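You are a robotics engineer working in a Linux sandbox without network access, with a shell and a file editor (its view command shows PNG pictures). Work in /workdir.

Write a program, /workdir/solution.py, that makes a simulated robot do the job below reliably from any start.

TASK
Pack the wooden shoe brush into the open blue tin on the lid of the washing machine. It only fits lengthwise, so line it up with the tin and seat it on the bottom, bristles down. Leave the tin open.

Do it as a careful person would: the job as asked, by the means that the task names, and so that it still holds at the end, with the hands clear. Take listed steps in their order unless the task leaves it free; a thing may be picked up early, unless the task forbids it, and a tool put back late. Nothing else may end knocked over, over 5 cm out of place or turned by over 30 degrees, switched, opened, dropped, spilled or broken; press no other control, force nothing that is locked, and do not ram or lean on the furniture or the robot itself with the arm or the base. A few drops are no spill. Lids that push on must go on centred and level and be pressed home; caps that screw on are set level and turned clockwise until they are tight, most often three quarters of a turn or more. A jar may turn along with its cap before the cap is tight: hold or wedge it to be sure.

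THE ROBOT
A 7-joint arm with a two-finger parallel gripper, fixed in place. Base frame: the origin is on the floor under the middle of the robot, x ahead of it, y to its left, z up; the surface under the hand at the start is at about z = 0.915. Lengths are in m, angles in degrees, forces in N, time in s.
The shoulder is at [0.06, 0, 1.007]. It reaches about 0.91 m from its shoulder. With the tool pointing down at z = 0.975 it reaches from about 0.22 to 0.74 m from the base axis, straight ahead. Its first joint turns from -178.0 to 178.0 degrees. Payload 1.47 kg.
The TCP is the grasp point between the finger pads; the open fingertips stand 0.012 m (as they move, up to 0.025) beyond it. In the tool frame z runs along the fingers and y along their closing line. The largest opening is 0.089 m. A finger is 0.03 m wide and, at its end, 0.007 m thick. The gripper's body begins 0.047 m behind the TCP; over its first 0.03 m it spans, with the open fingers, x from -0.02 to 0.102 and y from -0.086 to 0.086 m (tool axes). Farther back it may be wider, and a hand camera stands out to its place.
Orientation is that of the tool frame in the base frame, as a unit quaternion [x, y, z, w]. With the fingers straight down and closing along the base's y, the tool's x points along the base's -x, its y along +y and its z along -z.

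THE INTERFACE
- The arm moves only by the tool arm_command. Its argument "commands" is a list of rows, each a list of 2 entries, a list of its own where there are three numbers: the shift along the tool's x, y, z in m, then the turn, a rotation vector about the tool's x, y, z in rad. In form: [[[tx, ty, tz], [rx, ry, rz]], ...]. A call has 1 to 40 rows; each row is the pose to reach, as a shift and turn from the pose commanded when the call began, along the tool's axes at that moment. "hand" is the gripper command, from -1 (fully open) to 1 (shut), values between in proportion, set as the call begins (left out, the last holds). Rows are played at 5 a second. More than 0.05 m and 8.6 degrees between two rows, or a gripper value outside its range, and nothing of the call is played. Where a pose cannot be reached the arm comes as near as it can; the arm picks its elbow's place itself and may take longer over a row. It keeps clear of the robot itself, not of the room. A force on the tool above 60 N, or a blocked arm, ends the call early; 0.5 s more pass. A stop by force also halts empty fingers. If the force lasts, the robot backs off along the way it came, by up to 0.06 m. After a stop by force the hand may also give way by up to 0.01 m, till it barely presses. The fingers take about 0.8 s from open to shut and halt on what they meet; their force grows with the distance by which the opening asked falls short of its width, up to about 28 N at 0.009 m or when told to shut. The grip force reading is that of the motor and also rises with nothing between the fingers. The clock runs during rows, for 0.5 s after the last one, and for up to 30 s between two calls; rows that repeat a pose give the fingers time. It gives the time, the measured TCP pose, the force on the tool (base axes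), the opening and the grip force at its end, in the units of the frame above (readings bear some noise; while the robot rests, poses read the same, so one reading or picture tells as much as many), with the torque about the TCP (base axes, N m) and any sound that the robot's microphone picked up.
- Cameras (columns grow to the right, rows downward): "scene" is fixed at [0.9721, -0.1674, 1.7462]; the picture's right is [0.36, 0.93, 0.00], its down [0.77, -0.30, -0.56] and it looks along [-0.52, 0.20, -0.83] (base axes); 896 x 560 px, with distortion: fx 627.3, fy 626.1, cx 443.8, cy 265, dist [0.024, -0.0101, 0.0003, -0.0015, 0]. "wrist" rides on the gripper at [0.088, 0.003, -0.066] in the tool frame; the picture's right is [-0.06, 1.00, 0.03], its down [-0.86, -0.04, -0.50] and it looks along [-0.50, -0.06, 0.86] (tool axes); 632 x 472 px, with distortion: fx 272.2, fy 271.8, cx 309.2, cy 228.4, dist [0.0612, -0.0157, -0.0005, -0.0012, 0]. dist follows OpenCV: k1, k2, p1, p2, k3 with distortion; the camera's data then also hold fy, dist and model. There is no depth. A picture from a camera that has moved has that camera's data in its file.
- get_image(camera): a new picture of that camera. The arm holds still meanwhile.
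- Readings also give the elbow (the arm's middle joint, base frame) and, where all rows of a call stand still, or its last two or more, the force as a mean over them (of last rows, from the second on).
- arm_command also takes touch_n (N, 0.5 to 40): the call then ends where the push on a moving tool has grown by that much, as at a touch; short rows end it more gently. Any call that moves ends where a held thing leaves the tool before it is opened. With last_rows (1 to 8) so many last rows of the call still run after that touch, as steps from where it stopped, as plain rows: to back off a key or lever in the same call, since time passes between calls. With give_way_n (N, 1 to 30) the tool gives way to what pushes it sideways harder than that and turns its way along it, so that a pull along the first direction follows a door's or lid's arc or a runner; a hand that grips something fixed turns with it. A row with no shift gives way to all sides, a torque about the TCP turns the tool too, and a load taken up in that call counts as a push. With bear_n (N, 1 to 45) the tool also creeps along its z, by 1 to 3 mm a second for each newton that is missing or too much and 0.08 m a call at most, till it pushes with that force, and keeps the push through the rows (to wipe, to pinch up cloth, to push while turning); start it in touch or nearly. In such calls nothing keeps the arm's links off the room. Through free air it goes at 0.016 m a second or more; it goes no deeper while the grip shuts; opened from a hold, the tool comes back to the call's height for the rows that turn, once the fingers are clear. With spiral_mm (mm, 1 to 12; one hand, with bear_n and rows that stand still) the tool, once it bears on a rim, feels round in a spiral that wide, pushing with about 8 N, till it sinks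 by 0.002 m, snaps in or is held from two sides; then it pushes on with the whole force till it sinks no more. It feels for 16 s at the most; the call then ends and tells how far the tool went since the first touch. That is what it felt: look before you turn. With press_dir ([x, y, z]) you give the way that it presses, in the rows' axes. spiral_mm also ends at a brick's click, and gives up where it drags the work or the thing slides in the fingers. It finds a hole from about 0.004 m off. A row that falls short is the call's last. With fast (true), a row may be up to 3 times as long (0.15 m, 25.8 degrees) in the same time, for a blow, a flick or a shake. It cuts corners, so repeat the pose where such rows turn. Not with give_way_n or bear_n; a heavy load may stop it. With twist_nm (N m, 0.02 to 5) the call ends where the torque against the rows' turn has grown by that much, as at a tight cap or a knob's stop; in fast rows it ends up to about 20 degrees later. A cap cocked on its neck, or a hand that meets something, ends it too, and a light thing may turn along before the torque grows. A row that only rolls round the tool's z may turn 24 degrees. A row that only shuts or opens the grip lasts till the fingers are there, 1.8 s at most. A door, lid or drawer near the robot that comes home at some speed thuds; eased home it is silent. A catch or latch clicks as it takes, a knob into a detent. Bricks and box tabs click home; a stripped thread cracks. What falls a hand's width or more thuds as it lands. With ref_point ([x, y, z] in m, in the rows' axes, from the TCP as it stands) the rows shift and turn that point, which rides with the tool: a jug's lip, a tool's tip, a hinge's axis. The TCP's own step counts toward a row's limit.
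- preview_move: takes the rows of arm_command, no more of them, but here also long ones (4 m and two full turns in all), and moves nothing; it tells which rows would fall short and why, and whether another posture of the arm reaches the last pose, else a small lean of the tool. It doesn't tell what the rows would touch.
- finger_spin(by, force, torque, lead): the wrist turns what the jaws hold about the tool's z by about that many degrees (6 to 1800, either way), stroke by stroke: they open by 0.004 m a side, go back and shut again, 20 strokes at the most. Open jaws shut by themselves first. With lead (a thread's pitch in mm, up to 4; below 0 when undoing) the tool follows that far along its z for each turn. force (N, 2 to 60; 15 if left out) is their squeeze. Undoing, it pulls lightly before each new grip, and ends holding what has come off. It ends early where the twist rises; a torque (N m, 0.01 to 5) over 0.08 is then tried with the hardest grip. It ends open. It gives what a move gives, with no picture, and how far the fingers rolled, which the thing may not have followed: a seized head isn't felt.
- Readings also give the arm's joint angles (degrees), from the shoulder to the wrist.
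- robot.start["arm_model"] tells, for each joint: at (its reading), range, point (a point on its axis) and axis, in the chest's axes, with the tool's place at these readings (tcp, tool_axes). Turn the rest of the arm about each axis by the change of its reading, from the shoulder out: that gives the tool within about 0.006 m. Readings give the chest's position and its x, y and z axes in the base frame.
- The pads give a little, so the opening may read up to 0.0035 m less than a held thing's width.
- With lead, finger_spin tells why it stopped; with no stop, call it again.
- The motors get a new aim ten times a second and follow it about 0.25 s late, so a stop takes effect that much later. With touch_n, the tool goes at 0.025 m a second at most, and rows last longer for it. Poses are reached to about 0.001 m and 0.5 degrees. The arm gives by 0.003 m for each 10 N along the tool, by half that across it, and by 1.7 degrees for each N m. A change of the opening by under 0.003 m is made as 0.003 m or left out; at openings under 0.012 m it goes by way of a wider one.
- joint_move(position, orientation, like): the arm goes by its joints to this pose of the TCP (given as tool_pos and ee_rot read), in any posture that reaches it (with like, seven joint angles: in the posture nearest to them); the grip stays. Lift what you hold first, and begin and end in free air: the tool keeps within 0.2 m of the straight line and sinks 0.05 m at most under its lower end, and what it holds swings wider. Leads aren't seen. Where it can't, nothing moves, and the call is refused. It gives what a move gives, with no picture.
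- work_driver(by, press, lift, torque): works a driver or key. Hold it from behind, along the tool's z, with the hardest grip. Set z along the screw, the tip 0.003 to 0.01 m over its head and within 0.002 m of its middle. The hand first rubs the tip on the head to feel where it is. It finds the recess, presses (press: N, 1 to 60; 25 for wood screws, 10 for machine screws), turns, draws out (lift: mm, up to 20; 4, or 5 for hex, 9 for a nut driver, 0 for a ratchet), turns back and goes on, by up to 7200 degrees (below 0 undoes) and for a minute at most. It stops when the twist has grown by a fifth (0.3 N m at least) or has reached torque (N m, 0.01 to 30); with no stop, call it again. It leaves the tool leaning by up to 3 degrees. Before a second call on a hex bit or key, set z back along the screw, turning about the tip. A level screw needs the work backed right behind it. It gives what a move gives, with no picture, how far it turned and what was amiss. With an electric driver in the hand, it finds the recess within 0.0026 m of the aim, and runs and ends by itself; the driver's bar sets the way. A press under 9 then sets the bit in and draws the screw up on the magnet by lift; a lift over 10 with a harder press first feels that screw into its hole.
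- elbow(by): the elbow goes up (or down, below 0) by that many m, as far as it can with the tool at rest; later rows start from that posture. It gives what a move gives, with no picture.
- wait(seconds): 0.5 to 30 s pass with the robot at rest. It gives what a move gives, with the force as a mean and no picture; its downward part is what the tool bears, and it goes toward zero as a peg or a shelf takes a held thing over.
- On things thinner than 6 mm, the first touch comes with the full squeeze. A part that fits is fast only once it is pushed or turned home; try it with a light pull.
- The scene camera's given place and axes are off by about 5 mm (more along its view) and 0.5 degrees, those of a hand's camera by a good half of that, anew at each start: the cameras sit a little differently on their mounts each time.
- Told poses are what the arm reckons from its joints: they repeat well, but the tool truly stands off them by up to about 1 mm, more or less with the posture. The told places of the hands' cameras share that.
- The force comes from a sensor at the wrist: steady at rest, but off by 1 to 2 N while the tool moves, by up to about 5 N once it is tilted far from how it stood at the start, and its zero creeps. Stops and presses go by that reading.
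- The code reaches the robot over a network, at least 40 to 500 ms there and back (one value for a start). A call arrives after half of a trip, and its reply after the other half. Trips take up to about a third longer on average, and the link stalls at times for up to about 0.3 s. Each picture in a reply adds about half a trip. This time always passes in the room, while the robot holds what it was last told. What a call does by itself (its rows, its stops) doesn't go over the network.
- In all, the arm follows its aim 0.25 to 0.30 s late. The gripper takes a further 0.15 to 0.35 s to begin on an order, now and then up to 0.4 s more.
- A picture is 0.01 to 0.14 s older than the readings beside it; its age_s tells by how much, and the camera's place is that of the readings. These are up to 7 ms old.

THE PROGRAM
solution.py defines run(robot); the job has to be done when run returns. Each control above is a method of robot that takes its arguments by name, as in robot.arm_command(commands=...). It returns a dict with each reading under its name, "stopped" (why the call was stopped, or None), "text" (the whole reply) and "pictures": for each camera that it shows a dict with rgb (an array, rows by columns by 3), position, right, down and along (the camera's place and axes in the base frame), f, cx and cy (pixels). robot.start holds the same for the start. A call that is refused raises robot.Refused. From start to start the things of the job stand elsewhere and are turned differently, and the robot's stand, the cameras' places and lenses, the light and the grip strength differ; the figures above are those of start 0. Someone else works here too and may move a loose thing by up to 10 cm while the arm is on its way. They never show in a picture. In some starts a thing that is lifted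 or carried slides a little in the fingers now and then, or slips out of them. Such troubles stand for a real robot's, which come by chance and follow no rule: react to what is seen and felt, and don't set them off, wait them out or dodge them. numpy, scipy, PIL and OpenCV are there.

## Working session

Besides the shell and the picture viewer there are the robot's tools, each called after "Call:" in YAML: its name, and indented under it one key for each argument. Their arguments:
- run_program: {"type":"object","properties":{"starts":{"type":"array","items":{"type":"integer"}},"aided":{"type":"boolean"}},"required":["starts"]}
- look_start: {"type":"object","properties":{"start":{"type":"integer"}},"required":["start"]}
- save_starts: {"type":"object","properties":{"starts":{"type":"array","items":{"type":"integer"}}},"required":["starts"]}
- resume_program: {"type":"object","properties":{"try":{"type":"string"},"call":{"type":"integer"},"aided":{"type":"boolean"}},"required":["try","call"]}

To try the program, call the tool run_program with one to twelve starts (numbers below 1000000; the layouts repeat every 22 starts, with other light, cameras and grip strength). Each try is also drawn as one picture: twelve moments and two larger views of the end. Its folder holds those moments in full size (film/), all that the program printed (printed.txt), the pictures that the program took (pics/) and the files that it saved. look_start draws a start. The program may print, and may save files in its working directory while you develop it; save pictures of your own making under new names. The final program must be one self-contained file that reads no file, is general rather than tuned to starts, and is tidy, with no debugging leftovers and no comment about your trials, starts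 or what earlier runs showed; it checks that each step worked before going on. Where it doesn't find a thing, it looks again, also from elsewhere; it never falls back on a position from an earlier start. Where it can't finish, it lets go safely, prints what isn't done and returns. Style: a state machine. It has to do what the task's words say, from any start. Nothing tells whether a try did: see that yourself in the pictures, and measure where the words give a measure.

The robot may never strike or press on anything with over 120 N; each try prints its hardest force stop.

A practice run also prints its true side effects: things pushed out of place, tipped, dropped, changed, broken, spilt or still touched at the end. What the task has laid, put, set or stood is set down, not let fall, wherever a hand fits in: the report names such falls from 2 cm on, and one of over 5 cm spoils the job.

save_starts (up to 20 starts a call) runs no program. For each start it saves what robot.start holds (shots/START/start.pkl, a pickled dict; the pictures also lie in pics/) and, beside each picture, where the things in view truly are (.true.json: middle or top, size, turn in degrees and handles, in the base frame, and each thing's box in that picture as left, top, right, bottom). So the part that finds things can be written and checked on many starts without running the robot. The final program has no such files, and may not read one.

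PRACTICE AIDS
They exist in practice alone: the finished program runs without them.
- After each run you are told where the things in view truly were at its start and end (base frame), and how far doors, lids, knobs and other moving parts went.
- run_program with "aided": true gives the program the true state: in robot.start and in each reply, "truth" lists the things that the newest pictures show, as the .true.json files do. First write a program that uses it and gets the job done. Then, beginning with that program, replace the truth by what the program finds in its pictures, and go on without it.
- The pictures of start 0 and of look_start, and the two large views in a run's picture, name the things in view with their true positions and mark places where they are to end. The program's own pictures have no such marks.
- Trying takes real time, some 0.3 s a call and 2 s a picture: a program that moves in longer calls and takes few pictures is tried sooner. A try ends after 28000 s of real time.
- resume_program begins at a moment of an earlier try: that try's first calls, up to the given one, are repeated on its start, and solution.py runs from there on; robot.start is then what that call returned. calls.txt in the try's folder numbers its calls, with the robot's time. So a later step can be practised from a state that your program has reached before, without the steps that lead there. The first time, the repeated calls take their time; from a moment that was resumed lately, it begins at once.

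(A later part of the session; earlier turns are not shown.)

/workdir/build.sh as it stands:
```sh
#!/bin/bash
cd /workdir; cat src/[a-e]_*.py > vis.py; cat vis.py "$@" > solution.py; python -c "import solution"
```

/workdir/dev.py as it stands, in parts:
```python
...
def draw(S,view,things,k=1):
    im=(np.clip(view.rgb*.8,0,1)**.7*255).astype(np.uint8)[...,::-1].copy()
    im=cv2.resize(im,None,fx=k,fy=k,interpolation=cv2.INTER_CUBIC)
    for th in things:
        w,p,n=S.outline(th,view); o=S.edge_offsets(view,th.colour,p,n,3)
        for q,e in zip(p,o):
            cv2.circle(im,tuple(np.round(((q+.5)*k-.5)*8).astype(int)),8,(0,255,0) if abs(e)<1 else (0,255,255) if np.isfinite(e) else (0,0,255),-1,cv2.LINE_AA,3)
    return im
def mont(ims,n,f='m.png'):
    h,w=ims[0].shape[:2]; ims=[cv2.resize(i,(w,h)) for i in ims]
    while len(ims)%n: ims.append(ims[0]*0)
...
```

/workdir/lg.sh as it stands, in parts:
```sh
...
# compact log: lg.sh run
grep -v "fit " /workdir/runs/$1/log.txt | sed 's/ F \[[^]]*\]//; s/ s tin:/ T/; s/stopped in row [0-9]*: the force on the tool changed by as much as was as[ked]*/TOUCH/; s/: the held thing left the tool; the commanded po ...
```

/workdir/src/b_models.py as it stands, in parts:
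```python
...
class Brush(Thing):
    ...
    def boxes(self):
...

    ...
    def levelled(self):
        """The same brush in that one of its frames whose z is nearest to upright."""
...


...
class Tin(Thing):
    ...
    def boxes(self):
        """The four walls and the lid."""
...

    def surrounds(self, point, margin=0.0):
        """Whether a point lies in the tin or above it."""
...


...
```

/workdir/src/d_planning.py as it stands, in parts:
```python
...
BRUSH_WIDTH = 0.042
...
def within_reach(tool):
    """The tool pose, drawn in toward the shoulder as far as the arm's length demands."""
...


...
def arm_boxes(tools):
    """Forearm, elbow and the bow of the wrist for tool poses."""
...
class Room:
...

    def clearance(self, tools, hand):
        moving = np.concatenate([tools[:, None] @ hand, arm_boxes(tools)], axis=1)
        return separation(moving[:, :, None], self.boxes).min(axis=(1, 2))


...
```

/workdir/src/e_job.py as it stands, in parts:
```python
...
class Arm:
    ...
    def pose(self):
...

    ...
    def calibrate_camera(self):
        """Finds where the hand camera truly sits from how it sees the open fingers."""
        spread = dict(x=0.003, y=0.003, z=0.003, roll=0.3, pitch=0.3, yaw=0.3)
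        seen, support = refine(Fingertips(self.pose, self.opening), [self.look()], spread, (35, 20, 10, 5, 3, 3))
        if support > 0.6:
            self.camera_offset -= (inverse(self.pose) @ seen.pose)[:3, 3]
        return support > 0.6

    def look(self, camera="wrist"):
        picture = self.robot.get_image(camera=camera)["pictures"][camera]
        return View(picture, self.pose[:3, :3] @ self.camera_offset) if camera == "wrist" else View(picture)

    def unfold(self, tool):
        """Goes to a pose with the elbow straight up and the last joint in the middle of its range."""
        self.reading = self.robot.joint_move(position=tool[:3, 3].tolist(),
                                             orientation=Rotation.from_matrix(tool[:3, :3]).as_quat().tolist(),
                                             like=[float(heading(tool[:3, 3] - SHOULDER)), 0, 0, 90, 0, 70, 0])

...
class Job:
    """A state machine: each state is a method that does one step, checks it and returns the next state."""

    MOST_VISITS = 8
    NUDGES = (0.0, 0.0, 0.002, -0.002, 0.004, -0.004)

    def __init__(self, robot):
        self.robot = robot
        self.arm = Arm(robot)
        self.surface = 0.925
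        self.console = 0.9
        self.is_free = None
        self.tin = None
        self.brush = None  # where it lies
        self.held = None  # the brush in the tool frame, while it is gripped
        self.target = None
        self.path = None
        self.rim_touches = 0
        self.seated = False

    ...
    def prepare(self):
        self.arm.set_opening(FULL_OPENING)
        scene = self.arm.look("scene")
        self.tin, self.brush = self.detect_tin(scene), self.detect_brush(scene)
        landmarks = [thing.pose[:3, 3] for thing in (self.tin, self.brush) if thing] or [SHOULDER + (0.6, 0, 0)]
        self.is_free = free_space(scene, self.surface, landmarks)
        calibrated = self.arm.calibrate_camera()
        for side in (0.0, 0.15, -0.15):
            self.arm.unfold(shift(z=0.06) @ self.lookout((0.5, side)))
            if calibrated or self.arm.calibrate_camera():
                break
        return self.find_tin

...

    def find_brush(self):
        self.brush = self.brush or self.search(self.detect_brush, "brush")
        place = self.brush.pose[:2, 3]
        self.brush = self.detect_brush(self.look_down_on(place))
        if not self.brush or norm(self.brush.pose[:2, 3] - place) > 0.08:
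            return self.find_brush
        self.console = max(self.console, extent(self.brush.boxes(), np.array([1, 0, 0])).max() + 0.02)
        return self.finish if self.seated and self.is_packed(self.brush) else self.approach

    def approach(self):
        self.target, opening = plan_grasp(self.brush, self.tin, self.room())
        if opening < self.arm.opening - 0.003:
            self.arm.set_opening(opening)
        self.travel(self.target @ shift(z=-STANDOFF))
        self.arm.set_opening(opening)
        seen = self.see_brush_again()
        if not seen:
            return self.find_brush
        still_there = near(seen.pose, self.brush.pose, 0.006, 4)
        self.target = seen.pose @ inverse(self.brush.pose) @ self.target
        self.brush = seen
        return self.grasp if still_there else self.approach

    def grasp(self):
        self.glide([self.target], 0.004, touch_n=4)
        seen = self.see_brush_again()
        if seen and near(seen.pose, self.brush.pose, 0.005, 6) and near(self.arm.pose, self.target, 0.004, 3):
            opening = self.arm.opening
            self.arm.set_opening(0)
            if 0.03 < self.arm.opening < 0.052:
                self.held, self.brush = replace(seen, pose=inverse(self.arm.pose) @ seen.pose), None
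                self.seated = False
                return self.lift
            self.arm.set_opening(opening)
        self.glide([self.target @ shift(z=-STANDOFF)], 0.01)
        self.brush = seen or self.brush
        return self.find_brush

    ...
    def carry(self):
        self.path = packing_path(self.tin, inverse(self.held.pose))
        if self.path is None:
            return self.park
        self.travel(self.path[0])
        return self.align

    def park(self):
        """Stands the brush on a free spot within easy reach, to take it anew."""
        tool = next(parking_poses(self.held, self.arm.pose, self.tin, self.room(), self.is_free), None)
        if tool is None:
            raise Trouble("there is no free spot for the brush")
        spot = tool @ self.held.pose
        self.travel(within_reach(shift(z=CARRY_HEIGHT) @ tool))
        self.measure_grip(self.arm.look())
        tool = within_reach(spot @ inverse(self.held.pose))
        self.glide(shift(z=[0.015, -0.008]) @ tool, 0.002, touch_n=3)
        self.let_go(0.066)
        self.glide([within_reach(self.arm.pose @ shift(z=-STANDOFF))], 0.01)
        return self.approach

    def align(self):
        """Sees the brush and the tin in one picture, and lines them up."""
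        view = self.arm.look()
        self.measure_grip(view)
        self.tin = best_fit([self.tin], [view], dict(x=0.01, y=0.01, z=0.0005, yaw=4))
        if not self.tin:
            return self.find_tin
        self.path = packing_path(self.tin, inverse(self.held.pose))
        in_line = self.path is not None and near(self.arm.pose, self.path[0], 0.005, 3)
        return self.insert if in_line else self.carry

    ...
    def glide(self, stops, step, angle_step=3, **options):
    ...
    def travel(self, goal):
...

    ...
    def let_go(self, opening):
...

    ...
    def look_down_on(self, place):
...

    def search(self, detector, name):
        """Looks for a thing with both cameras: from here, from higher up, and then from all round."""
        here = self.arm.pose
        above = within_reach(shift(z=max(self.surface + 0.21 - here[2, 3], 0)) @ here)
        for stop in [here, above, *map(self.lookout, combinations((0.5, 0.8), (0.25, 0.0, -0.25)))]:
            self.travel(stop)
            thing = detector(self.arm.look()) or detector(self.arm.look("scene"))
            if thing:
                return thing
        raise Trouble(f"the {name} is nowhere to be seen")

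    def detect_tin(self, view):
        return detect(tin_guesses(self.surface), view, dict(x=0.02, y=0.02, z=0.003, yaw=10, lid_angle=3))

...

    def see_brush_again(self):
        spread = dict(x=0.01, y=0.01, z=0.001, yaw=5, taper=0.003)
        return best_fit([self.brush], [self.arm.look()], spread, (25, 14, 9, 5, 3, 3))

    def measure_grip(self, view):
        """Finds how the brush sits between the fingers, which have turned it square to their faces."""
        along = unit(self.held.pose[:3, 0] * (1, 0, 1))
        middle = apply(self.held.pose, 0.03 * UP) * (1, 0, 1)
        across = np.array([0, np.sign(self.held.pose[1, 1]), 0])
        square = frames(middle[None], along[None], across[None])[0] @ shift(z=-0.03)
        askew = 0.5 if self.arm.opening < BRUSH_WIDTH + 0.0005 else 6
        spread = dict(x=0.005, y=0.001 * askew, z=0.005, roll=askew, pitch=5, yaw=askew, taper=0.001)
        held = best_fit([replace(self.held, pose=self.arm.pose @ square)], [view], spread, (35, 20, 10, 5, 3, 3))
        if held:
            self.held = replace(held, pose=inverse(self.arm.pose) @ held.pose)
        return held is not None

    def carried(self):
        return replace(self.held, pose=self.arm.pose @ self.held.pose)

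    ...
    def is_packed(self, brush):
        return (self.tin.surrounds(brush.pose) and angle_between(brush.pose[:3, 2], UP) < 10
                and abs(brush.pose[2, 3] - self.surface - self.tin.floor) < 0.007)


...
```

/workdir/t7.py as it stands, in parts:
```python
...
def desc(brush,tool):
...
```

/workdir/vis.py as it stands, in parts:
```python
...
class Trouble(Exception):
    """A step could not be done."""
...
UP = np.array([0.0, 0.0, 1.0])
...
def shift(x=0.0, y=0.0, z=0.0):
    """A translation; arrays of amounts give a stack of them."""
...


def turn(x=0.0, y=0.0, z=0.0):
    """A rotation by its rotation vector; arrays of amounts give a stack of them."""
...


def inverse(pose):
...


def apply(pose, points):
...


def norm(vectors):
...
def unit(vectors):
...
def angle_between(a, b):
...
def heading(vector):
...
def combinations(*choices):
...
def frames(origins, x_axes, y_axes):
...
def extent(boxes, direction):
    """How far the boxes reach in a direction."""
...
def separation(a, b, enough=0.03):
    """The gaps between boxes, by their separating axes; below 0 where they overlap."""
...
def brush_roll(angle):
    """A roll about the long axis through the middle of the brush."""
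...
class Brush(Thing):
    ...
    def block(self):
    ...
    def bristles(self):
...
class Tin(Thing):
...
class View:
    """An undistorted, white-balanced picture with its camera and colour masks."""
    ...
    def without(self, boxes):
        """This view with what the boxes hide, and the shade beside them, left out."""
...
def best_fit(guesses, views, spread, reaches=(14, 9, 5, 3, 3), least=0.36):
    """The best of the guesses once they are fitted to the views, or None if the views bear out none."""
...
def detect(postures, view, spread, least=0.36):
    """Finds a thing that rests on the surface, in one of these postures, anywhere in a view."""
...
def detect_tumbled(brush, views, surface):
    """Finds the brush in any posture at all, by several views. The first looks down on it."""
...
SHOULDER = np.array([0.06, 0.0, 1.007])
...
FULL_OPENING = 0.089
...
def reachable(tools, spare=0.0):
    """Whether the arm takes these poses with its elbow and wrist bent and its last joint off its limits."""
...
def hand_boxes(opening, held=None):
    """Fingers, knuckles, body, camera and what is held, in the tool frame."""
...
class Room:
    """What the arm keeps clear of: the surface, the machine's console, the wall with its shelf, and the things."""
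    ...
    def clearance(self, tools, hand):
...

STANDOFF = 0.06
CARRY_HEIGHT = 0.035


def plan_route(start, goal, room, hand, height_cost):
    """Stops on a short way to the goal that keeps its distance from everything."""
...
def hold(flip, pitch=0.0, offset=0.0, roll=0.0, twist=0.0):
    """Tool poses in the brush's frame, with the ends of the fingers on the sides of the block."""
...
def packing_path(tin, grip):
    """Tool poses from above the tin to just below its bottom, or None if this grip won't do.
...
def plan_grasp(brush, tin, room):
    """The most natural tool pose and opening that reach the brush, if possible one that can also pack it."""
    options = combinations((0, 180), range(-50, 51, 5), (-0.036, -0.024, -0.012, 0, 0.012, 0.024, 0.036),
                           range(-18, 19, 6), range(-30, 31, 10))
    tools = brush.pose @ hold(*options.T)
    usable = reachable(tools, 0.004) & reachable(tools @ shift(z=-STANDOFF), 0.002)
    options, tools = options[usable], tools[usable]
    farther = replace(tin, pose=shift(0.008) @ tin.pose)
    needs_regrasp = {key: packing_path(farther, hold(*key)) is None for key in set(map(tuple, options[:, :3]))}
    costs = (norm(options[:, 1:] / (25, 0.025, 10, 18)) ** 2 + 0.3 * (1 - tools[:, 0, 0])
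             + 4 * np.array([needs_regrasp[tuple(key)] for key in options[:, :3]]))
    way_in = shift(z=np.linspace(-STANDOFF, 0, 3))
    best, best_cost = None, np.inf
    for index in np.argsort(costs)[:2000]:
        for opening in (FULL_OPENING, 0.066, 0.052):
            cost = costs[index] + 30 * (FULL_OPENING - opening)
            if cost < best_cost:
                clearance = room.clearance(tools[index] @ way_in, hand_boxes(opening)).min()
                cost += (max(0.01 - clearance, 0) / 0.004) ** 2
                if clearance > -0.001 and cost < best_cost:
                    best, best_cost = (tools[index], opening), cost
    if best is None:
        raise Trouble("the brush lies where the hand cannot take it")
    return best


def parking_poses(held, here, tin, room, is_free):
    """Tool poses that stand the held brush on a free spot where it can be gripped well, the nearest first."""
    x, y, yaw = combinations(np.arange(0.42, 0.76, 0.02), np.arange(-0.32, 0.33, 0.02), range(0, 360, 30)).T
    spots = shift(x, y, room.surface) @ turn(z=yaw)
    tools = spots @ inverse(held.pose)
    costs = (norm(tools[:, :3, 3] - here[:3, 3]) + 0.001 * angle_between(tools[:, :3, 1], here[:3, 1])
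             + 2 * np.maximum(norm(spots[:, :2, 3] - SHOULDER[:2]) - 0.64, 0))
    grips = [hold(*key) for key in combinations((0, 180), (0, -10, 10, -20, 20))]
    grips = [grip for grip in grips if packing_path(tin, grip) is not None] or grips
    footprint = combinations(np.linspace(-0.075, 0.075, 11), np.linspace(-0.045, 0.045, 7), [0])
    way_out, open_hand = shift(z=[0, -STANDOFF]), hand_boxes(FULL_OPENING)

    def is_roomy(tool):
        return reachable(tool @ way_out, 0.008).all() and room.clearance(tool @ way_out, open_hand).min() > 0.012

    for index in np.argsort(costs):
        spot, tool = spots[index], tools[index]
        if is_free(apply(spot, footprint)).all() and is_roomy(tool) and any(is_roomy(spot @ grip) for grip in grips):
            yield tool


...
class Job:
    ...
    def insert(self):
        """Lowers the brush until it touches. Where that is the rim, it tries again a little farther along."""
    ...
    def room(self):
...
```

```bash
cd /workdir && python - <<'E'
s=open('src/d_planning.py').read()
s=s.replace('''STANDOFF = 0.06
CARRY_HEIGHT = 0.035
''','''STANDOFF = 0.06
CARRY_HEIGHT = 0.035
TIPPING_ROLL = 68  # set down with this roll, the brush settles on its next face
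TIPPING_OPENING = 0.049
''')
s=s.replace('''    usable = reachable(tools, 0.004) & reachable(tools @ shift(z=-STANDOFF), 0.002)
''','''    usable = (reachable(tools, 0.004) & reachable(tools @ shift(z=-STANDOFF), 0.002)
              & (angle_between(tools[:, :3, 2], -UP) < 55))
''')
a=s.index('def parking_poses')
s=s[:a]+'''def stance(held, roll):
    """The tool's pose over a spot where it sets the held brush down with a roll, as low as the knuckles allow."""
    tool = brush_roll(roll) @ inverse(held.pose)
    lowest = max(-apply(brush_roll(roll), np.vstack([held.block(), held.bristles()]))[:, 2].min(),
                 extent(tool @ hand_boxes(TIPPING_OPENING), -UP).max() + 0.002)
    return shift(z=lowest) @ tool


def parking_spots(held, roll, here, tin, room, is_free):
    """Free spots where the held brush can be set down and then gripped well, the nearest first."""
    x, y, yaw = combinations(np.arange(0.42, 0.76, 0.02), np.arange(-0.32, 0.33, 0.02), range(0, 360, 30)).T
    spots = shift(x, y, room.surface) @ turn(z=yaw)
    tools = spots @ stance(held, roll)
    costs = (norm(tools[:, :3, 3] - here[:3, 3]) + 0.001 * angle_between(tools[:, :3, 0], here[:3, 0])
             + 2 * np.maximum(norm(spots[:, :2, 3] - SHOULDER[:2]) - 0.64, 0))
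    grips = [hold(*key) for key in combinations((0, 180), (0, -10, 10, -20, 20))]
    grips = [grip for grip in grips if packing_path(tin, grip) is not None] or grips
    footprint = combinations(np.linspace(-0.075, 0.075, 11), np.linspace(-1, 1, 11) * (0.09 if roll else 0.045), [0])
    above_surface = room.lowered(0.03)

    def is_roomy(tool):
        tools = tool @ shift(z=[0, -STANDOFF])
        return reachable(tools, 0.008).all() and above_surface.clearance(tools, hand_boxes(FULL_OPENING)).min() > 0.012

    for index in np.argsort(costs):
        spot, tool = spots[index], tools[index]
        if is_free(apply(spot, footprint)).all() and is_roomy(tool) and any(is_roomy(spot @ grip) for grip in grips):
            yield spot
'''
open('src/d_planning.py','w').write(s)
E
python - <<'E'
import sys; sys.path.insert(0,'/workdir')
import os; os.chdir('/workdir'); os.system('cat src/[a-e]_*.py > vis.py')
from vis import *
for lying in (90,180):
  for depth in (0,0.004,0.008):
    held=Brush(inverse(shift(z=depth)@hold(0)),lying)
    for roll in (-60,-65,-68,-72,-76):
        t=stance(held,roll); b=replace(held,pose=t@held.pose)
        print(lying,depth,roll,round(t[2,3],4),'brush low',round(apply(b.pose,np.vstack([b.block(),b.bristles()]))[:,2].min(),4),np.round(-extent(t@hand_boxes(TIPPING_OPENING),-UP),3))
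E
```

```text
90 0 -60 0.0417 brush low 0.0019 [0.052 0.056 0.072 0.003 0.002 0.003 0.003 0.033 0.054 0.046]
90 0 -65 0.0473 brush low 0.0101 [0.06  0.064 0.077 0.009 0.007 0.002 0.002 0.03  0.053 0.047]
90 0 -68 0.0513 brush low 0.0157 [0.066 0.069 0.081 0.014 0.011 0.002 0.002 0.029 0.052 0.048]
90 0 -72 0.0563 brush low 0.0232 [0.073 0.075 0.086 0.019 0.016 0.002 0.002 0.028 0.052 0.05 ]
90 0 -76 0.0611 brush low 0.0305 [0.079 0.082 0.09  0.025 0.021 0.002 0.002 0.026 0.051 0.051]
90 0.004 -60 0.0418 brush low -0.0 [0.052 0.056 0.072 0.003 0.002 0.003 0.003 0.033 0.054 0.046]
90 0.004 -65 0.0473 brush low 0.0084 [0.06  0.064 0.077 0.009 0.007 0.002 0.002 0.03  0.053 0.047]
90 0.004 -68 0.0513 brush low 0.0142 [0.066 0.069 0.081 0.014 0.011 0.002 0.002 0.029 0.052 0.048]
90 0.004 -72 0.0563 brush low 0.0219 [0.073 0.075 0.086 0.019 0.016 0.002 0.002 0.028 0.052 0.05 ]
90 0.004 -76 0.0611 brush low 0.0296 [0.079 0.082 0.09  0.025 0.021 0.002 0.002 0.026 0.051 0.051]
90 0.008 -60 0.0438 brush low -0.0 [0.054 0.058 0.074 0.005 0.004 0.005 0.005 0.035 0.056 0.048]
90 0.008 -65 0.0473 brush low 0.0067 [0.06  0.064 0.077 0.009 0.007 0.002 0.002 0.03  0.053 0.047]
90 0.008 -68 0.0513 brush low 0.0127 [0.066 0.069 0.081 0.014 0.011 0.002 0.002 0.029 0.052 0.048]
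90 0.008 -72 0.0563 brush low 0.0207 [0.073 0.075 0.086 0.019 0.016 0.002 0.002 0.028 0.052 0.05 ]
90 0.008 -76 0.0611 brush low 0.0286 [0.079 0.082 0.09  0.025 0.021 0.002 0.002 0.026 0.051 0.051]
180 0 -60 0.0417 brush low 0.0021 [0.052 0.056 0.072 0.003 0.002 0.003 0.003 0.033 0.054 0.046]
180 0 -65 0.0473 brush low 0.0105 [0.06  0.064 0.077 0.009 0.007 0.002 0.002 0.03  0.053 0.047]
180 0 -68 0.0513 brush low 0.0161 [0.066 0.069 0.081 0.014 0.011 0.002 0.002 0.029 0.052 0.048]
180 0 -72 0.0563 brush low 0.0235 [0.073 0.075 0.086 0.019 0.016 0.002 0.002 0.028 0.052 0.05 ]
180 0 -76 0.0611 brush low 0.0307 [0.079 0.082 0.09  0.025 0.021 0.002 0.002 0.026 0.051 0.051]
180 0.004 -60 0.0417 brush low 0.0001 [0.052 0.056 0.072 0.003 0.002 0.003 0.003 0.033 0.054 0.046]
180 0.004 -65 0.0473 brush low 0.0088 [0.06  0.064 0.077 0.009 0.007 0.002 0.002 0.03  0.053 0.047]
180 0.004 -68 0.0513 brush low 0.0146 [0.066 0.069 0.081 0.014 0.011 0.002 0.002 0.029 0.052 0.048]
180 0.004 -72 0.0563 brush low 0.0222 [0.073 0.075 0.086 0.019 0.016 0.002 0.002 0.028 0.052 0.05 ]
180 0.004 -76 0.0611 brush low 0.0297 [0.079 0.082 0.09  0.025 0.021 0.002 0.002 0.026 0.051 0.051]
180 0.008 -60 0.0436 brush low 0.0 [0.054 0.058 0.074 0.005 0.004 0.005 0.005 0.034 0.056 0.048]
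180 0.008 -65 0.0473 brush low 0.0071 [0.06  0.064 0.077 0.009 0.007 0.002 0.002 0.03  0.053 0.047]
180 0.008 -68 0.0513 brush low 0.0131 [0.066 0.069 0.081 0.014 0.011 0.002 0.002 0.029 0.052 0.048]
180 0.008 -72 0.0563 brush low 0.021 [0.073 0.075 0.086 0.019 0.016 0.002 0.002 0.028 0.052 0.05 ]
180 0.008 -76 0.0611 brush low 0.0288 [0.079 0.082 0.09  0.025 0.021 0.002 0.002 0.026 0.051 0.051]
```

```bash
cd /workdir && python - <<'E'
s=open('src/d_planning.py').read()
s=s.replace('''    def clearance(self, tools, hand):
        moving = np.concatenate([tools[:, None] @ hand, arm_boxes(tools)], axis=1)
        return separation(moving[:, :, None], self.boxes).min(axis=(1, 2))
''','''    def clearance(self, tools, hand, with_surface=True):
        moving = np.concatenate([tools[:, None] @ hand, arm_boxes(tools)], axis=1)
        return separation(moving[:, :, None], self.boxes if with_surface else self.boxes[1:]).min(axis=(1, 2))
''')
s=s.replace('''    above_surface = room.lowered(0.03)
''','''    open_hand = hand_boxes(FULL_OPENING)
''').replace('''above_surface.clearance(tools, hand_boxes(FULL_OPENING)).min() > 0.012''','''room.clearance(tools, open_hand, with_surface=False).min() > 0.012''')
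s=s.replace('TIPPING_ROLL = 68','TIPPING_ROLL = 66')
open('src/d_planning.py','w').write(s)

s=open('src/e_job.py').read()
def rep(a,b):
    global s
    assert s.count(a)==1,a
    s=s.replace(a,b)
def between(a,b,new):
    global s
    i=s.index(a); j=s.index(b,i); s=s[:i]+new+s[j:]
rep('''[self.look()], spread, (35, 20, 10, 5, 3, 3))
        if support''','''[self.picture()], spread, (35, 20, 10, 5, 3, 3))
        if support''')
rep('''    def look(self, camera="wrist"):''','''    def picture(self, camera="wrist"):''')
rep('''    def unfold(self''','''    def look(self):
        """What the hand camera sees past the fingers."""
        return self.picture().without(self.pose @ hand_boxes(self.opening)[:6])

    def unfold(self''')
rep('self.arm.look("scene")\n        self.tin','self.arm.picture("scene")\n        self.tin')
rep('detector(self.arm.look("scene"))','detector(self.arm.picture("scene"))')
rep('MOST_VISITS = 8','MOST_VISITS = 20')
rep('''        self.target = None
''','''        self.askew = False  # whether the fingers have caught it across its edges
        self.target = None
''')
between('    def find_brush','    def approach','''    def find_brush(self):
        self.brush = self.brush or self.search(self.detect_brush, "brush")
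        place = self.brush.middle()
        view = self.look_down_on(place[:2])
        self.brush = self.detect_brush(view, least=0.5)
        if self.tin.surrounds(self.brush.middle() if self.brush else place, 0.06 if self.brush else 0.15):
            self.brush = self.survey(view)
        if not self.brush or norm(self.brush.middle() - place) > 0.09:
            return self.find_brush
        self.console = max(self.console, extent(self.brush.boxes(), np.array([1, 0, 0])).max() + 0.02)
        return self.finish if self.seated and self.is_packed(self.brush) else self.approach

''')
rep('''            if 0.03 < self.arm.opening < 0.052:
                self.held, self.brush = replace(seen, pose=inverse(self.arm.pose) @ seen.pose), None
''','''            if 0.027 < self.arm.opening < 0.052:
                self.held, self.brush = replace(seen, pose=inverse(self.arm.pose) @ seen.pose), None
                self.askew = abs(self.held.pose[1, 1]) < 0.99 and self.arm.opening > BRUSH_WIDTH + 0.001
''')
rep('''        self.path = packing_path(self.tin, inverse(self.held.pose))
        if self.path is None:
''','''        self.path = packing_path(self.tin, inverse(self.held.pose))
        if self.path is None or self.held.lying or self.askew:
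''')
between('    def park','    def align','''    def park(self):
        """Sets the brush down on a free spot within easy reach, rolled toward its bristles, to take it anew."""
        rolls = [] if self.askew else {0: [], 90: [-1], -90: [1], 180: [1, -1]}[self.held.lying]
        choices = ((spot, roll) for roll in [TIPPING_ROLL * way for way in rolls] + [0]
                   for spot in parking_spots(self.held, roll, self.arm.pose, self.tin, self.room(), self.is_free))
        spot, roll = next(choices, (None, None))
        if spot is None:
            raise Trouble("there is no free spot for the brush")
        self.travel(within_reach(shift(z=CARRY_HEIGHT) @ spot @ stance(self.held, roll)))
        self.measure_grip(self.arm.look())
        self.glide(shift(z=[0.015, -0.012]) @ within_reach(spot @ stance(self.held, roll)), 0.002, touch_n=3)
        if roll:
            self.glide([shift(z=0.003) @ self.arm.pose], 0.003)
            self.let_go(self.arm.opening + 0.008)
            self.glide([shift(*self.arm.pose[:2, 2] * -0.035) @ self.arm.pose], 0.003)
            self.brush = replace(self.brush.levelled(), pose=spot)
        else:
            self.let_go(0.066)
        self.glide([within_reach(self.arm.pose @ shift(z=-STANDOFF))], 0.01)
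        return self.find_brush if roll else self.approach

''')
rep('''        self.tin = best_fit([self.tin], [view], dict(x=0.01, y=0.01, z=0.0005, yaw=4))
''','''        self.tin = best_fit([self.tin], [view.without(self.carried().boxes())], dict(x=0.01, y=0.01, z=0.0005, yaw=4))
''')
between('    def detect_tin','    def see_brush_again','''    def survey(self, view):
        """Finds the brush at the tin, where it may lean or lie on the rim, by looking from two more sides."""
        place = self.tin.pose[:2, 3]
        views = [view] + [self.look_down_on(place + (0, side)) for side in (-0.08, 0.08)]
        self.tin = best_fit([self.tin], views, dict(x=0.01, y=0.01, z=0.001, yaw=4)) or self.tin
        seen = detect_tumbled(Brush(np.eye(4)), views, self.surface)
        return seen and seen.levelled()

    def detect_tin(self, view):
        return detect([Tin(shift(z=self.surface))], view, dict(x=0.02, y=0.02, z=0.003, yaw=10, lid_angle=3))

    def detect_brush(self, view, least=0.42):
        postures = [Brush(shift(z=self.surface), lying) for lying in (0, 90, 180)]
        spread = dict(x=0.02, y=0.02, z=0.001, yaw=10, scale=0.005, taper=0.003)
        return detect(postures[:1], view, spread, 0.8) or detect(postures, view, spread, least)

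''')
between('    def measure_grip','    def carried','''    def measure_grip(self, view):
        """Finds how the brush sits between the fingers, which as a rule turn it square to their faces."""
        along = unit(self.held.pose[:3, 0] * (1, 0, 1))
        middle = apply(self.held.pose, 0.03 * UP) * (1, 0, 1)
        across = np.array([0, np.sign(self.held.pose[1, 1]), 0])
        square = frames(middle[None], along[None], across[None])[0] @ shift(z=-0.03)
        play = 6 if self.askew else 0.5
        spread = dict(x=0.005, y=0.001 * play, z=0.005, roll=play, pitch=3, yaw=play, taper=0.001)
        held = best_fit([replace(self.held, pose=self.arm.pose @ square)], [view], spread, (35, 20, 10, 5, 3, 3))
        if held:
            self.held = replace(held, pose=inverse(self.arm.pose) @ held.pose)
        return held is not None

''')
rep('''        return (self.tin.surrounds(brush.pose) and angle_between''','''        return (self.tin.surrounds(brush.middle()) and not brush.lying and angle_between''')
open('src/e_job.py','w').write(s)
E
./build.sh
```

```text
(no output)
```

Call:
run_program:
  starts: [100,101,102]

```text
start 100: the program ran to its end; ended at 56 s after 32 calls; force stops 0; side effects: none; picture: runs/009_start100/film.png
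truly, at the start (base frame, m): shoe brush middle [0.698, 0.164, 0.945], turned -151.0 degrees; laces tin top [0.579, -0.084, 0.927], turned -45.0 degrees; laces tin lid middle [0.623, -0.04, 1.032], turned to 110.0 degrees (shut 0.0, open 110.0); laces tin middle [0.579, -0.084, 0.955], turned -45.0 degrees
truly, at the end (base frame, m): shoe brush middle [0.581, -0.081, 0.949], turned 135.0 degrees; laces tin top [0.579, -0.084, 0.927], turned -45.0 degrees; laces tin lid middle [0.623, -0.04, 1.032], turned to 110.0 degrees (shut 0.0, open 110.0); laces tin middle [0.579, -0.084, 0.955], turned -45.0 degrees; washer lid middle [0.702, 0.003, 0.92], turned to -0.0 degrees (shut 0.0, open 100.0)
truly, parts that move: laces tin lid turns from 0 (shut) to 110 (open) degrees: 110 at the start, 110 to 110 on the way, 110 at the end; washer lid turns from 0 (shut) to 100 (open) degrees: -0 at the start, -0 to -0 on the way, -0 at the end
Done: the brush lies in the open tin, bristles down.

start 101: the program ran to its end; ended at 96 s after 48 calls; force stops 0; side effects: none; picture: runs/009_start101/film.png
truly, at the start (base frame, m): shoe brush middle [0.896, -0.113, 0.94], turned -12.0 degrees; laces tin top [0.523, -0.284, 0.922], turned -57.0 degrees; lint bin lid middle [0.194, -0.476, 1.187], turned to -0.0 degrees (shut 0.0, open 88.0); laces tin lid middle [0.575, -0.25, 1.027], turned to 110.0 degrees (shut 0.0, open 110.0); laces tin middle [0.523, -0.284, 0.95], turned -57.0 degrees
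truly, at the end (base frame, m): shoe brush middle [0.526, -0.282, 0.944], turned -57.0 degrees; laces tin top [0.523, -0.284, 0.922], turned -57.0 degrees; laces tin lid middle [0.575, -0.25, 1.027], turned to 110.0 degrees (shut 0.0, open 110.0); laces tin middle [0.523, -0.284, 0.95], turned -57.0 degrees; open polish tin middle [0.735, -0.2, 0.927], turned -3.0 degrees; washer lid middle [0.696, -0.098, 0.915], turned to -0.0 degrees (shut 0.0, open 100.0)
truly, parts that move: lint bin lid turns from 0 (shut) to 88 (open) degrees: -0 at the start, -0 to -0 on the way, -0 at the end; laces tin lid turns from 0 (shut) to 110 (open) degrees: 110 at the start, 110 to 110 on the way, 110 at the end; washer lid turns from 0 (shut) to 100 (open) degrees: -0 at the start, -0 to -0 on the way, -0 at the end; washer cycle dial turns from 0 (shut) to 275 (open) degrees: 0 at the start, 0 to 0 on the way, 0 at the end; washer load size knob turns from 0 (shut) to 120 (open) degrees: 60 at the start, 60 to 60 on the way, 60 at the end; washer start button slides from 0 (shut) to 4 (open) mm: -0 at the start, -0 to -0 on the way, -0 at the end; washer temperature knob turns from 0 (shut) to 120 (open) degrees: 0 at the start, 0 to 0 on the way, 0 at the end
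Done: the brush lies in the open tin, bristles down.

start 102: the program ran to its end; ended at 340 s after 198 calls; force stops 0; side effects: none; picture: runs/009_start102/film.png
truly, at the start (base frame, m): shoe brush middle [0.822, 0.012, 0.944], turned -74.0 degrees; laces tin lid middle [0.666, -0.07, 1.03], turned to 110.0 degrees (shut 0.0, open 110.0); laces tin middle [0.672, -0.008, 0.954], turned 175.0 degrees; washer lid middle [0.72, -0.135, 0.918], turned to -0.0 degrees (shut 0.0, open 100.0)
truly, at the end (base frame, m): shoe brush middle [0.928, 0.022, 0.944], turned -49.0 degrees; laces tin top [0.672, -0.008, 0.926], turned 175.0 degrees; laces tin lid middle [0.666, -0.07, 1.03], turned to 110.0 degrees (shut 0.0, open 110.0); laces tin middle [0.672, -0.008, 0.954], turned 175.0 degrees; open polish tin middle [0.816, -0.112, 0.931], turned -6.0 degrees; washer lid middle [0.72, -0.135, 0.918], turned to -0.0 degrees (shut 0.0, open 100.0); washer temperature knob middle [1.054, 0.046, 1.021], turned to 0.0 degrees (shut 0.0, open 120.0); washer load size knob middle [1.045, -0.039, 1.021], turned to 60.0 degrees (shut 0.0, open 120.0); washer cycle dial middle [1.022, -0.187, 1.003], turned to 0.0 degrees (shut 0.0, open 275.0)
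truly, parts that move: laces tin lid turns from 0 (shut) to 110 (open) degrees: 110 at the start, 110 to 110 on the way, 110 at the end; washer lid turns from 0 (shut) to 100 (open) degrees: -0 at the start, -0 to -0 on the way, -0 at the end; washer load size knob turns from 0 (shut) to 120 (open) degrees: 60 at the start, 60 to 60 on the way, 60 at the end; washer temperature knob turns from 0 (shut) to 120 (open) degrees: 0 at the start, 0 to 0 on the way, 0 at the end; washer cycle dial turns from 0 (shut) to 275 (open) degrees: 0 at the start, 0 to 0 on the way, 0 at the end; washer start button slides from 0 (shut) to 4 (open) mm: -0 at the start, -0 to -0 on the way, -0 at the end
Not done: the brush is not known to be seated in the tin, because the step 'find_brush' keeps failing.
```

View /workdir/runs/009_start102/film.png

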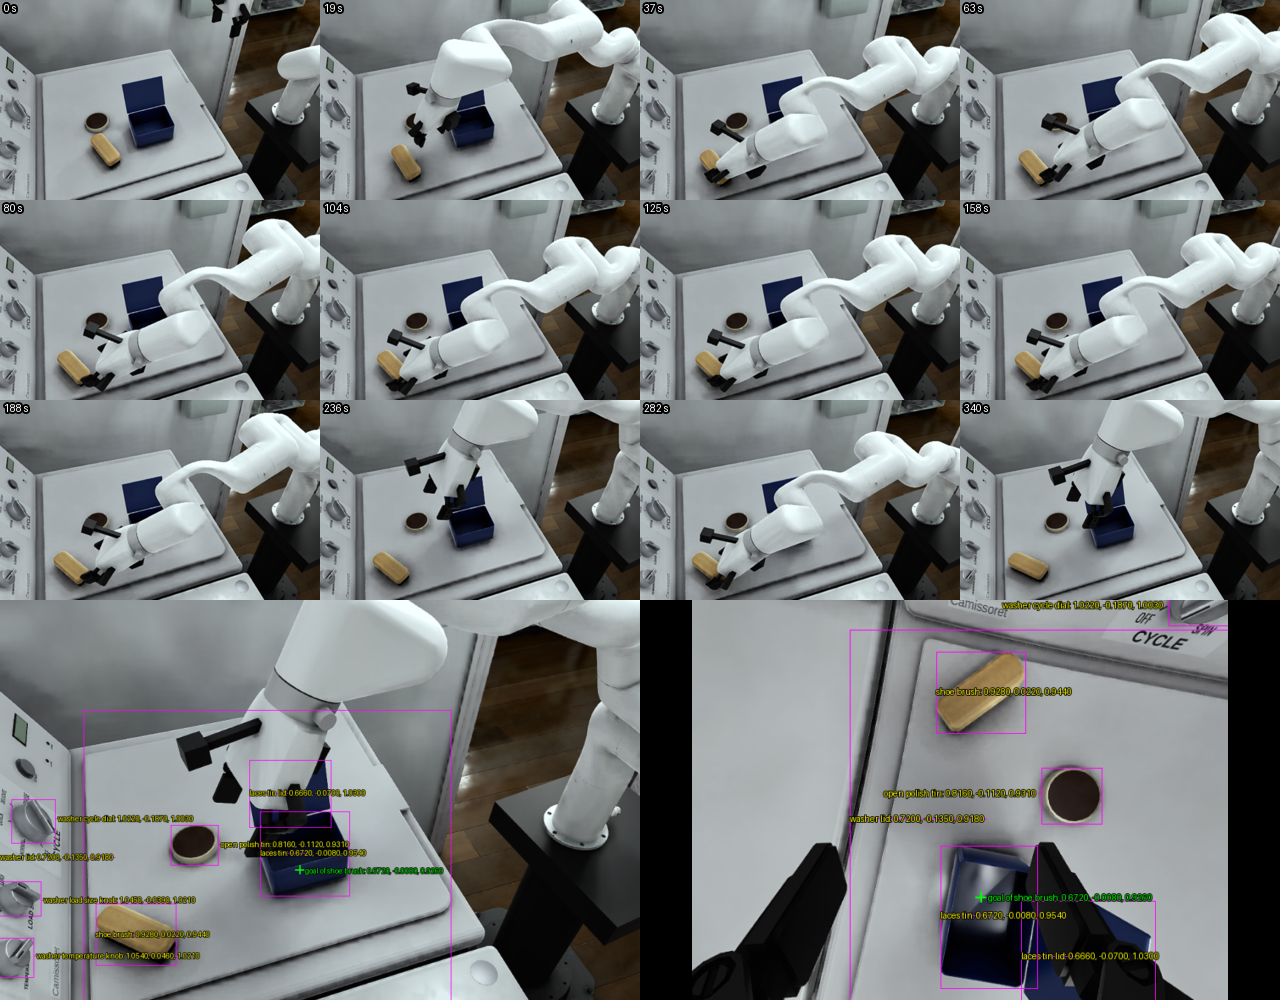

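```bash
cd /workdir && head -70 runs/009_start102/calls.txt | cut -c1-150; ls runs/009_start102/pics | head -50 | tr '\n' ' '
```

```text
1 1.1 s arm_command
2 1.2 s get_image
3 2.4 s get_image
4 5.8 s joint_move
5 7.9 s arm_command
6 8.0 s get_image
7 9.8 s arm_command
8 10.0 s get_image
9 13.2 s arm_command
10 13.4 s get_image
11 16.3 s arm_command
12 19.1 s arm_command
13 20.2 s arm_command
14 20.4 s get_image
15 23.2 s arm_command
16 24.7 s arm_command
17 24.8 s get_image
18 26.2 s arm_command
19 26.3 s get_image
20 29.6 s arm_command
21 30.6 s arm_command
22 30.8 s get_image
23 34.7 s arm_command
24 34.8 s get_image
25 37.5 s arm_command
26 39.1 s arm_command
27 41.1 s arm_command
28 43.9 s arm_command
29 44.0 s get_image
30 46.8 s arm_command
31 47.9 s arm_command
32 48.0 s get_image
33 51.9 s arm_command
34 52.0 s get_image
35 54.6 s arm_command
36 56.3 s arm_command
37 58.2 s arm_command
38 60.5 s arm_command
39 60.6 s get_image
40 63.5 s arm_command
41 64.6 s arm_command
42 64.7 s get_image
43 68.5 s arm_command
44 68.7 s get_image
45 71.1 s arm_command
46 72.8 s arm_command
47 74.7 s arm_command
48 77.3 s arm_command
49 77.4 s get_image
50 80.3 s arm_command
51 81.4 s arm_command
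52 81.5 s get_image
53 85.4 s arm_command
54 85.5 s get_image
55 87.9 s arm_command
56 89.6 s arm_command
57 91.5 s arm_command
58 94.3 s arm_command
59 94.4 s get_image
60 97.9 s arm_command
61 99.8 s arm_command
62 99.9 s get_image
63 104.0 s arm_command
64 104.1 s get_image
65 106.9 s arm_command
66 108.6 s arm_command
67 110.8 s arm_command
68 113.8 s arm_command
69 114.0 s get_image
70 117.5 s arm_command
000_scene.json 000_scene.png 000_wrist.json 000_wrist.png 002_scene.json 002_scene.png 003_wrist.json 003_wrist.png 007_wrist.json 007_wrist.png 009_wrist.json 009_wrist.png 012_wrist.json 012_wrist.png 017_wrist.json 017_wrist.png 021_wrist.json 021_wrist.png 023_wrist.json 023_wrist.png 027_wrist.json 027_wrist.png 029_wrist.json 029_wrist.png 036_wrist.json 036_wrist.png 039_wrist.json 039_wrist.png 042_wrist.json 042_wrist.png 048_wrist.json 048_wrist.png 052_wrist.json 052_wrist.png 055_wrist.json 055_wrist.png 061_wrist.json 061_wrist.png 065_wrist.json 065_wrist.png 068_wrist.json 068_wrist.png 074_wrist.json 074_wrist.png 078_wrist.json 078_wrist.png 081_wrist.json 081_wrist.png 087_wrist.json 087_wrist.png 
```

```bash
cd /workdir && cat >> dev.py <<'E'

def pic(run,n):
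    import glob
    f,=glob.glob(f'runs/{run}/pics/{n:03d}_*.png'); d=json.load(open(f[:-3]+'json')); d['rgb']=cv2.imread(f)[...,::-1]; return d
E
python - <<'E'
from dev import *
import vis as S
from vis import *
from t7 import desc
r='009_start102'
print({k:v for k,v in pic(r,29).items() if k!='rgb'})
p0=pic(r,0); v0=View(p0)
ims=[]
for n in (23,27,29,36,42,48,55,61,68):
    v=View(pic(r,n)); b=detect([Brush(shift(z=.924))],v,dict(x=0.02, y=0.02, z=0.001, yaw=10,taper=0.003))
    ims.append(draw(S,v,[b] if b else [])[::1,::1]); print(n,b and (b.pose[:2,3],heading(b.pose[:3,0])))
    if n in(23,36,48,61):
        tin=Tin(shift(.672,-.008,.924)@turn(z=175)); t,o=plan_grasp(b,tin,Room(.924,extent(b.boxes(),np.array([1.,0,0])).max()+.02,[tin,b])); print('   ',desc(b,t),o)
mont([cv2.resize(i,None,fx=.7,fy=.7) for i in ims],3)
E
```

```text
{'position': [0.8793, 0.0216, 1.0642], 'right': [-0.7114, -0.6547, -0.2557], 'down': [-0.6093, 0.7558, -0.2399], 'along': [0.3504, -0.0149, -0.9365], 'f': 269.9, 'cx': 309.4, 'cy': 224.0, 'fy': 271.1, 'dist': [0.0884, -0.0173, 0.0023, -0.0008, 0], 'model': 'radial', 'age_s': 0.039}Traceback (most recent call last):
  File "<stdin>", line 7, in <module>
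  File "/workdir/dev.py", line 88, in pic
    f,=glob.glob(f'runs/{run}/pics/{n:03d}_*.png'); d=json.load(open(f[:-3]+'json')); d['rgb']=cv2.imread(f)[...,::-1]; return d
    ^^
ValueError: too many values to unpack (expected 1)
```

View /workdir/m.png

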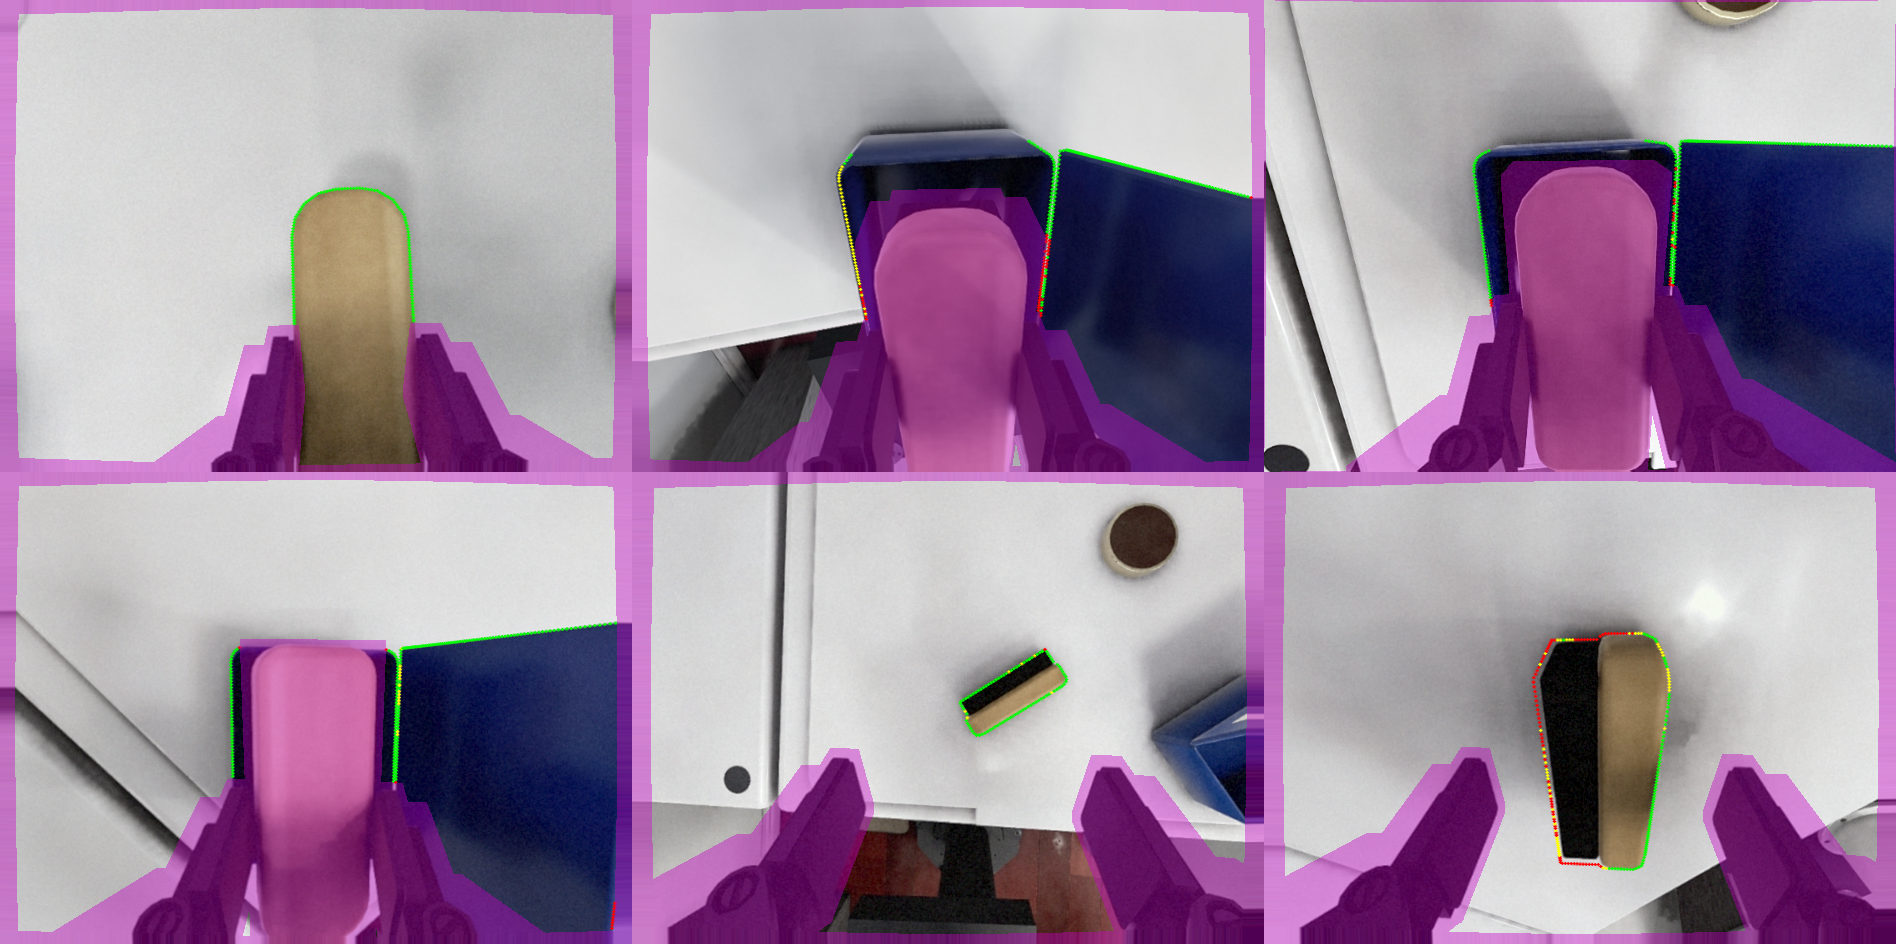

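```bash
cd /workdir && python - <<'E'
from dev import *
import vis as S
from vis import *
from t7 import desc
r='009_start102'
ims=[]
for n in (23,27,29,36,42,48,55,61,68):
    v=View(pic(r,n)); b=detect([Brush(shift(z=.924))],v,dict(x=0.02, y=0.02, z=0.001, yaw=10,taper=0.003))
    ims.append(draw(S,v,[b] if b else [])[::1,::1]); print(n,b and (b.pose[:2,3],heading(b.pose[:3,0])))
    if b and n in(23,36,48,61):
        tin=Tin(shift(.672,-.008,.924)@turn(z=175)); t,o=plan_grasp(b,tin,Room(.924,extent(b.boxes(),np.array([1.,0,0])).max()+.02,[tin,b])); print('   ',desc(b,t),o)
mont([cv2.resize(i,None,fx=.55,fy=.55) for i in ims],3)
E
```

```text
23 (array([0.906, 0.038]), np.float64(-77.44782561080193))
    pitch  -45 roll   18 twist   30 off    0 spin  -55 0.089
27 (array([0.908, 0.039]), np.float64(-77.27018326413847))
29 (array([0.907, 0.038]), np.float64(102.43702737578418))
36 (array([0.908, 0.032]), np.float64(-70.67499848161555))
    pitch  -45 roll   12 twist   30 off  -24 spin  -46 0.089
42 (array([0.909, 0.032]), np.float64(-70.48952793826193))
48 (array([0.91 , 0.032]), np.float64(110.89270100787064))
    pitch   50 roll   -6 twist   30 off   24 spin  -42 0.089
55 (array([0.911, 0.031]), np.float64(-69.0360273972309))
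61 (array([0.913, 0.032]), np.float64(-67.0067529234416))
    pitch  -50 roll    6 twist   30 off  -24 spin  -40 0.089
68 (array([0.914, 0.031]), np.float64(-66.84956689659585))
```

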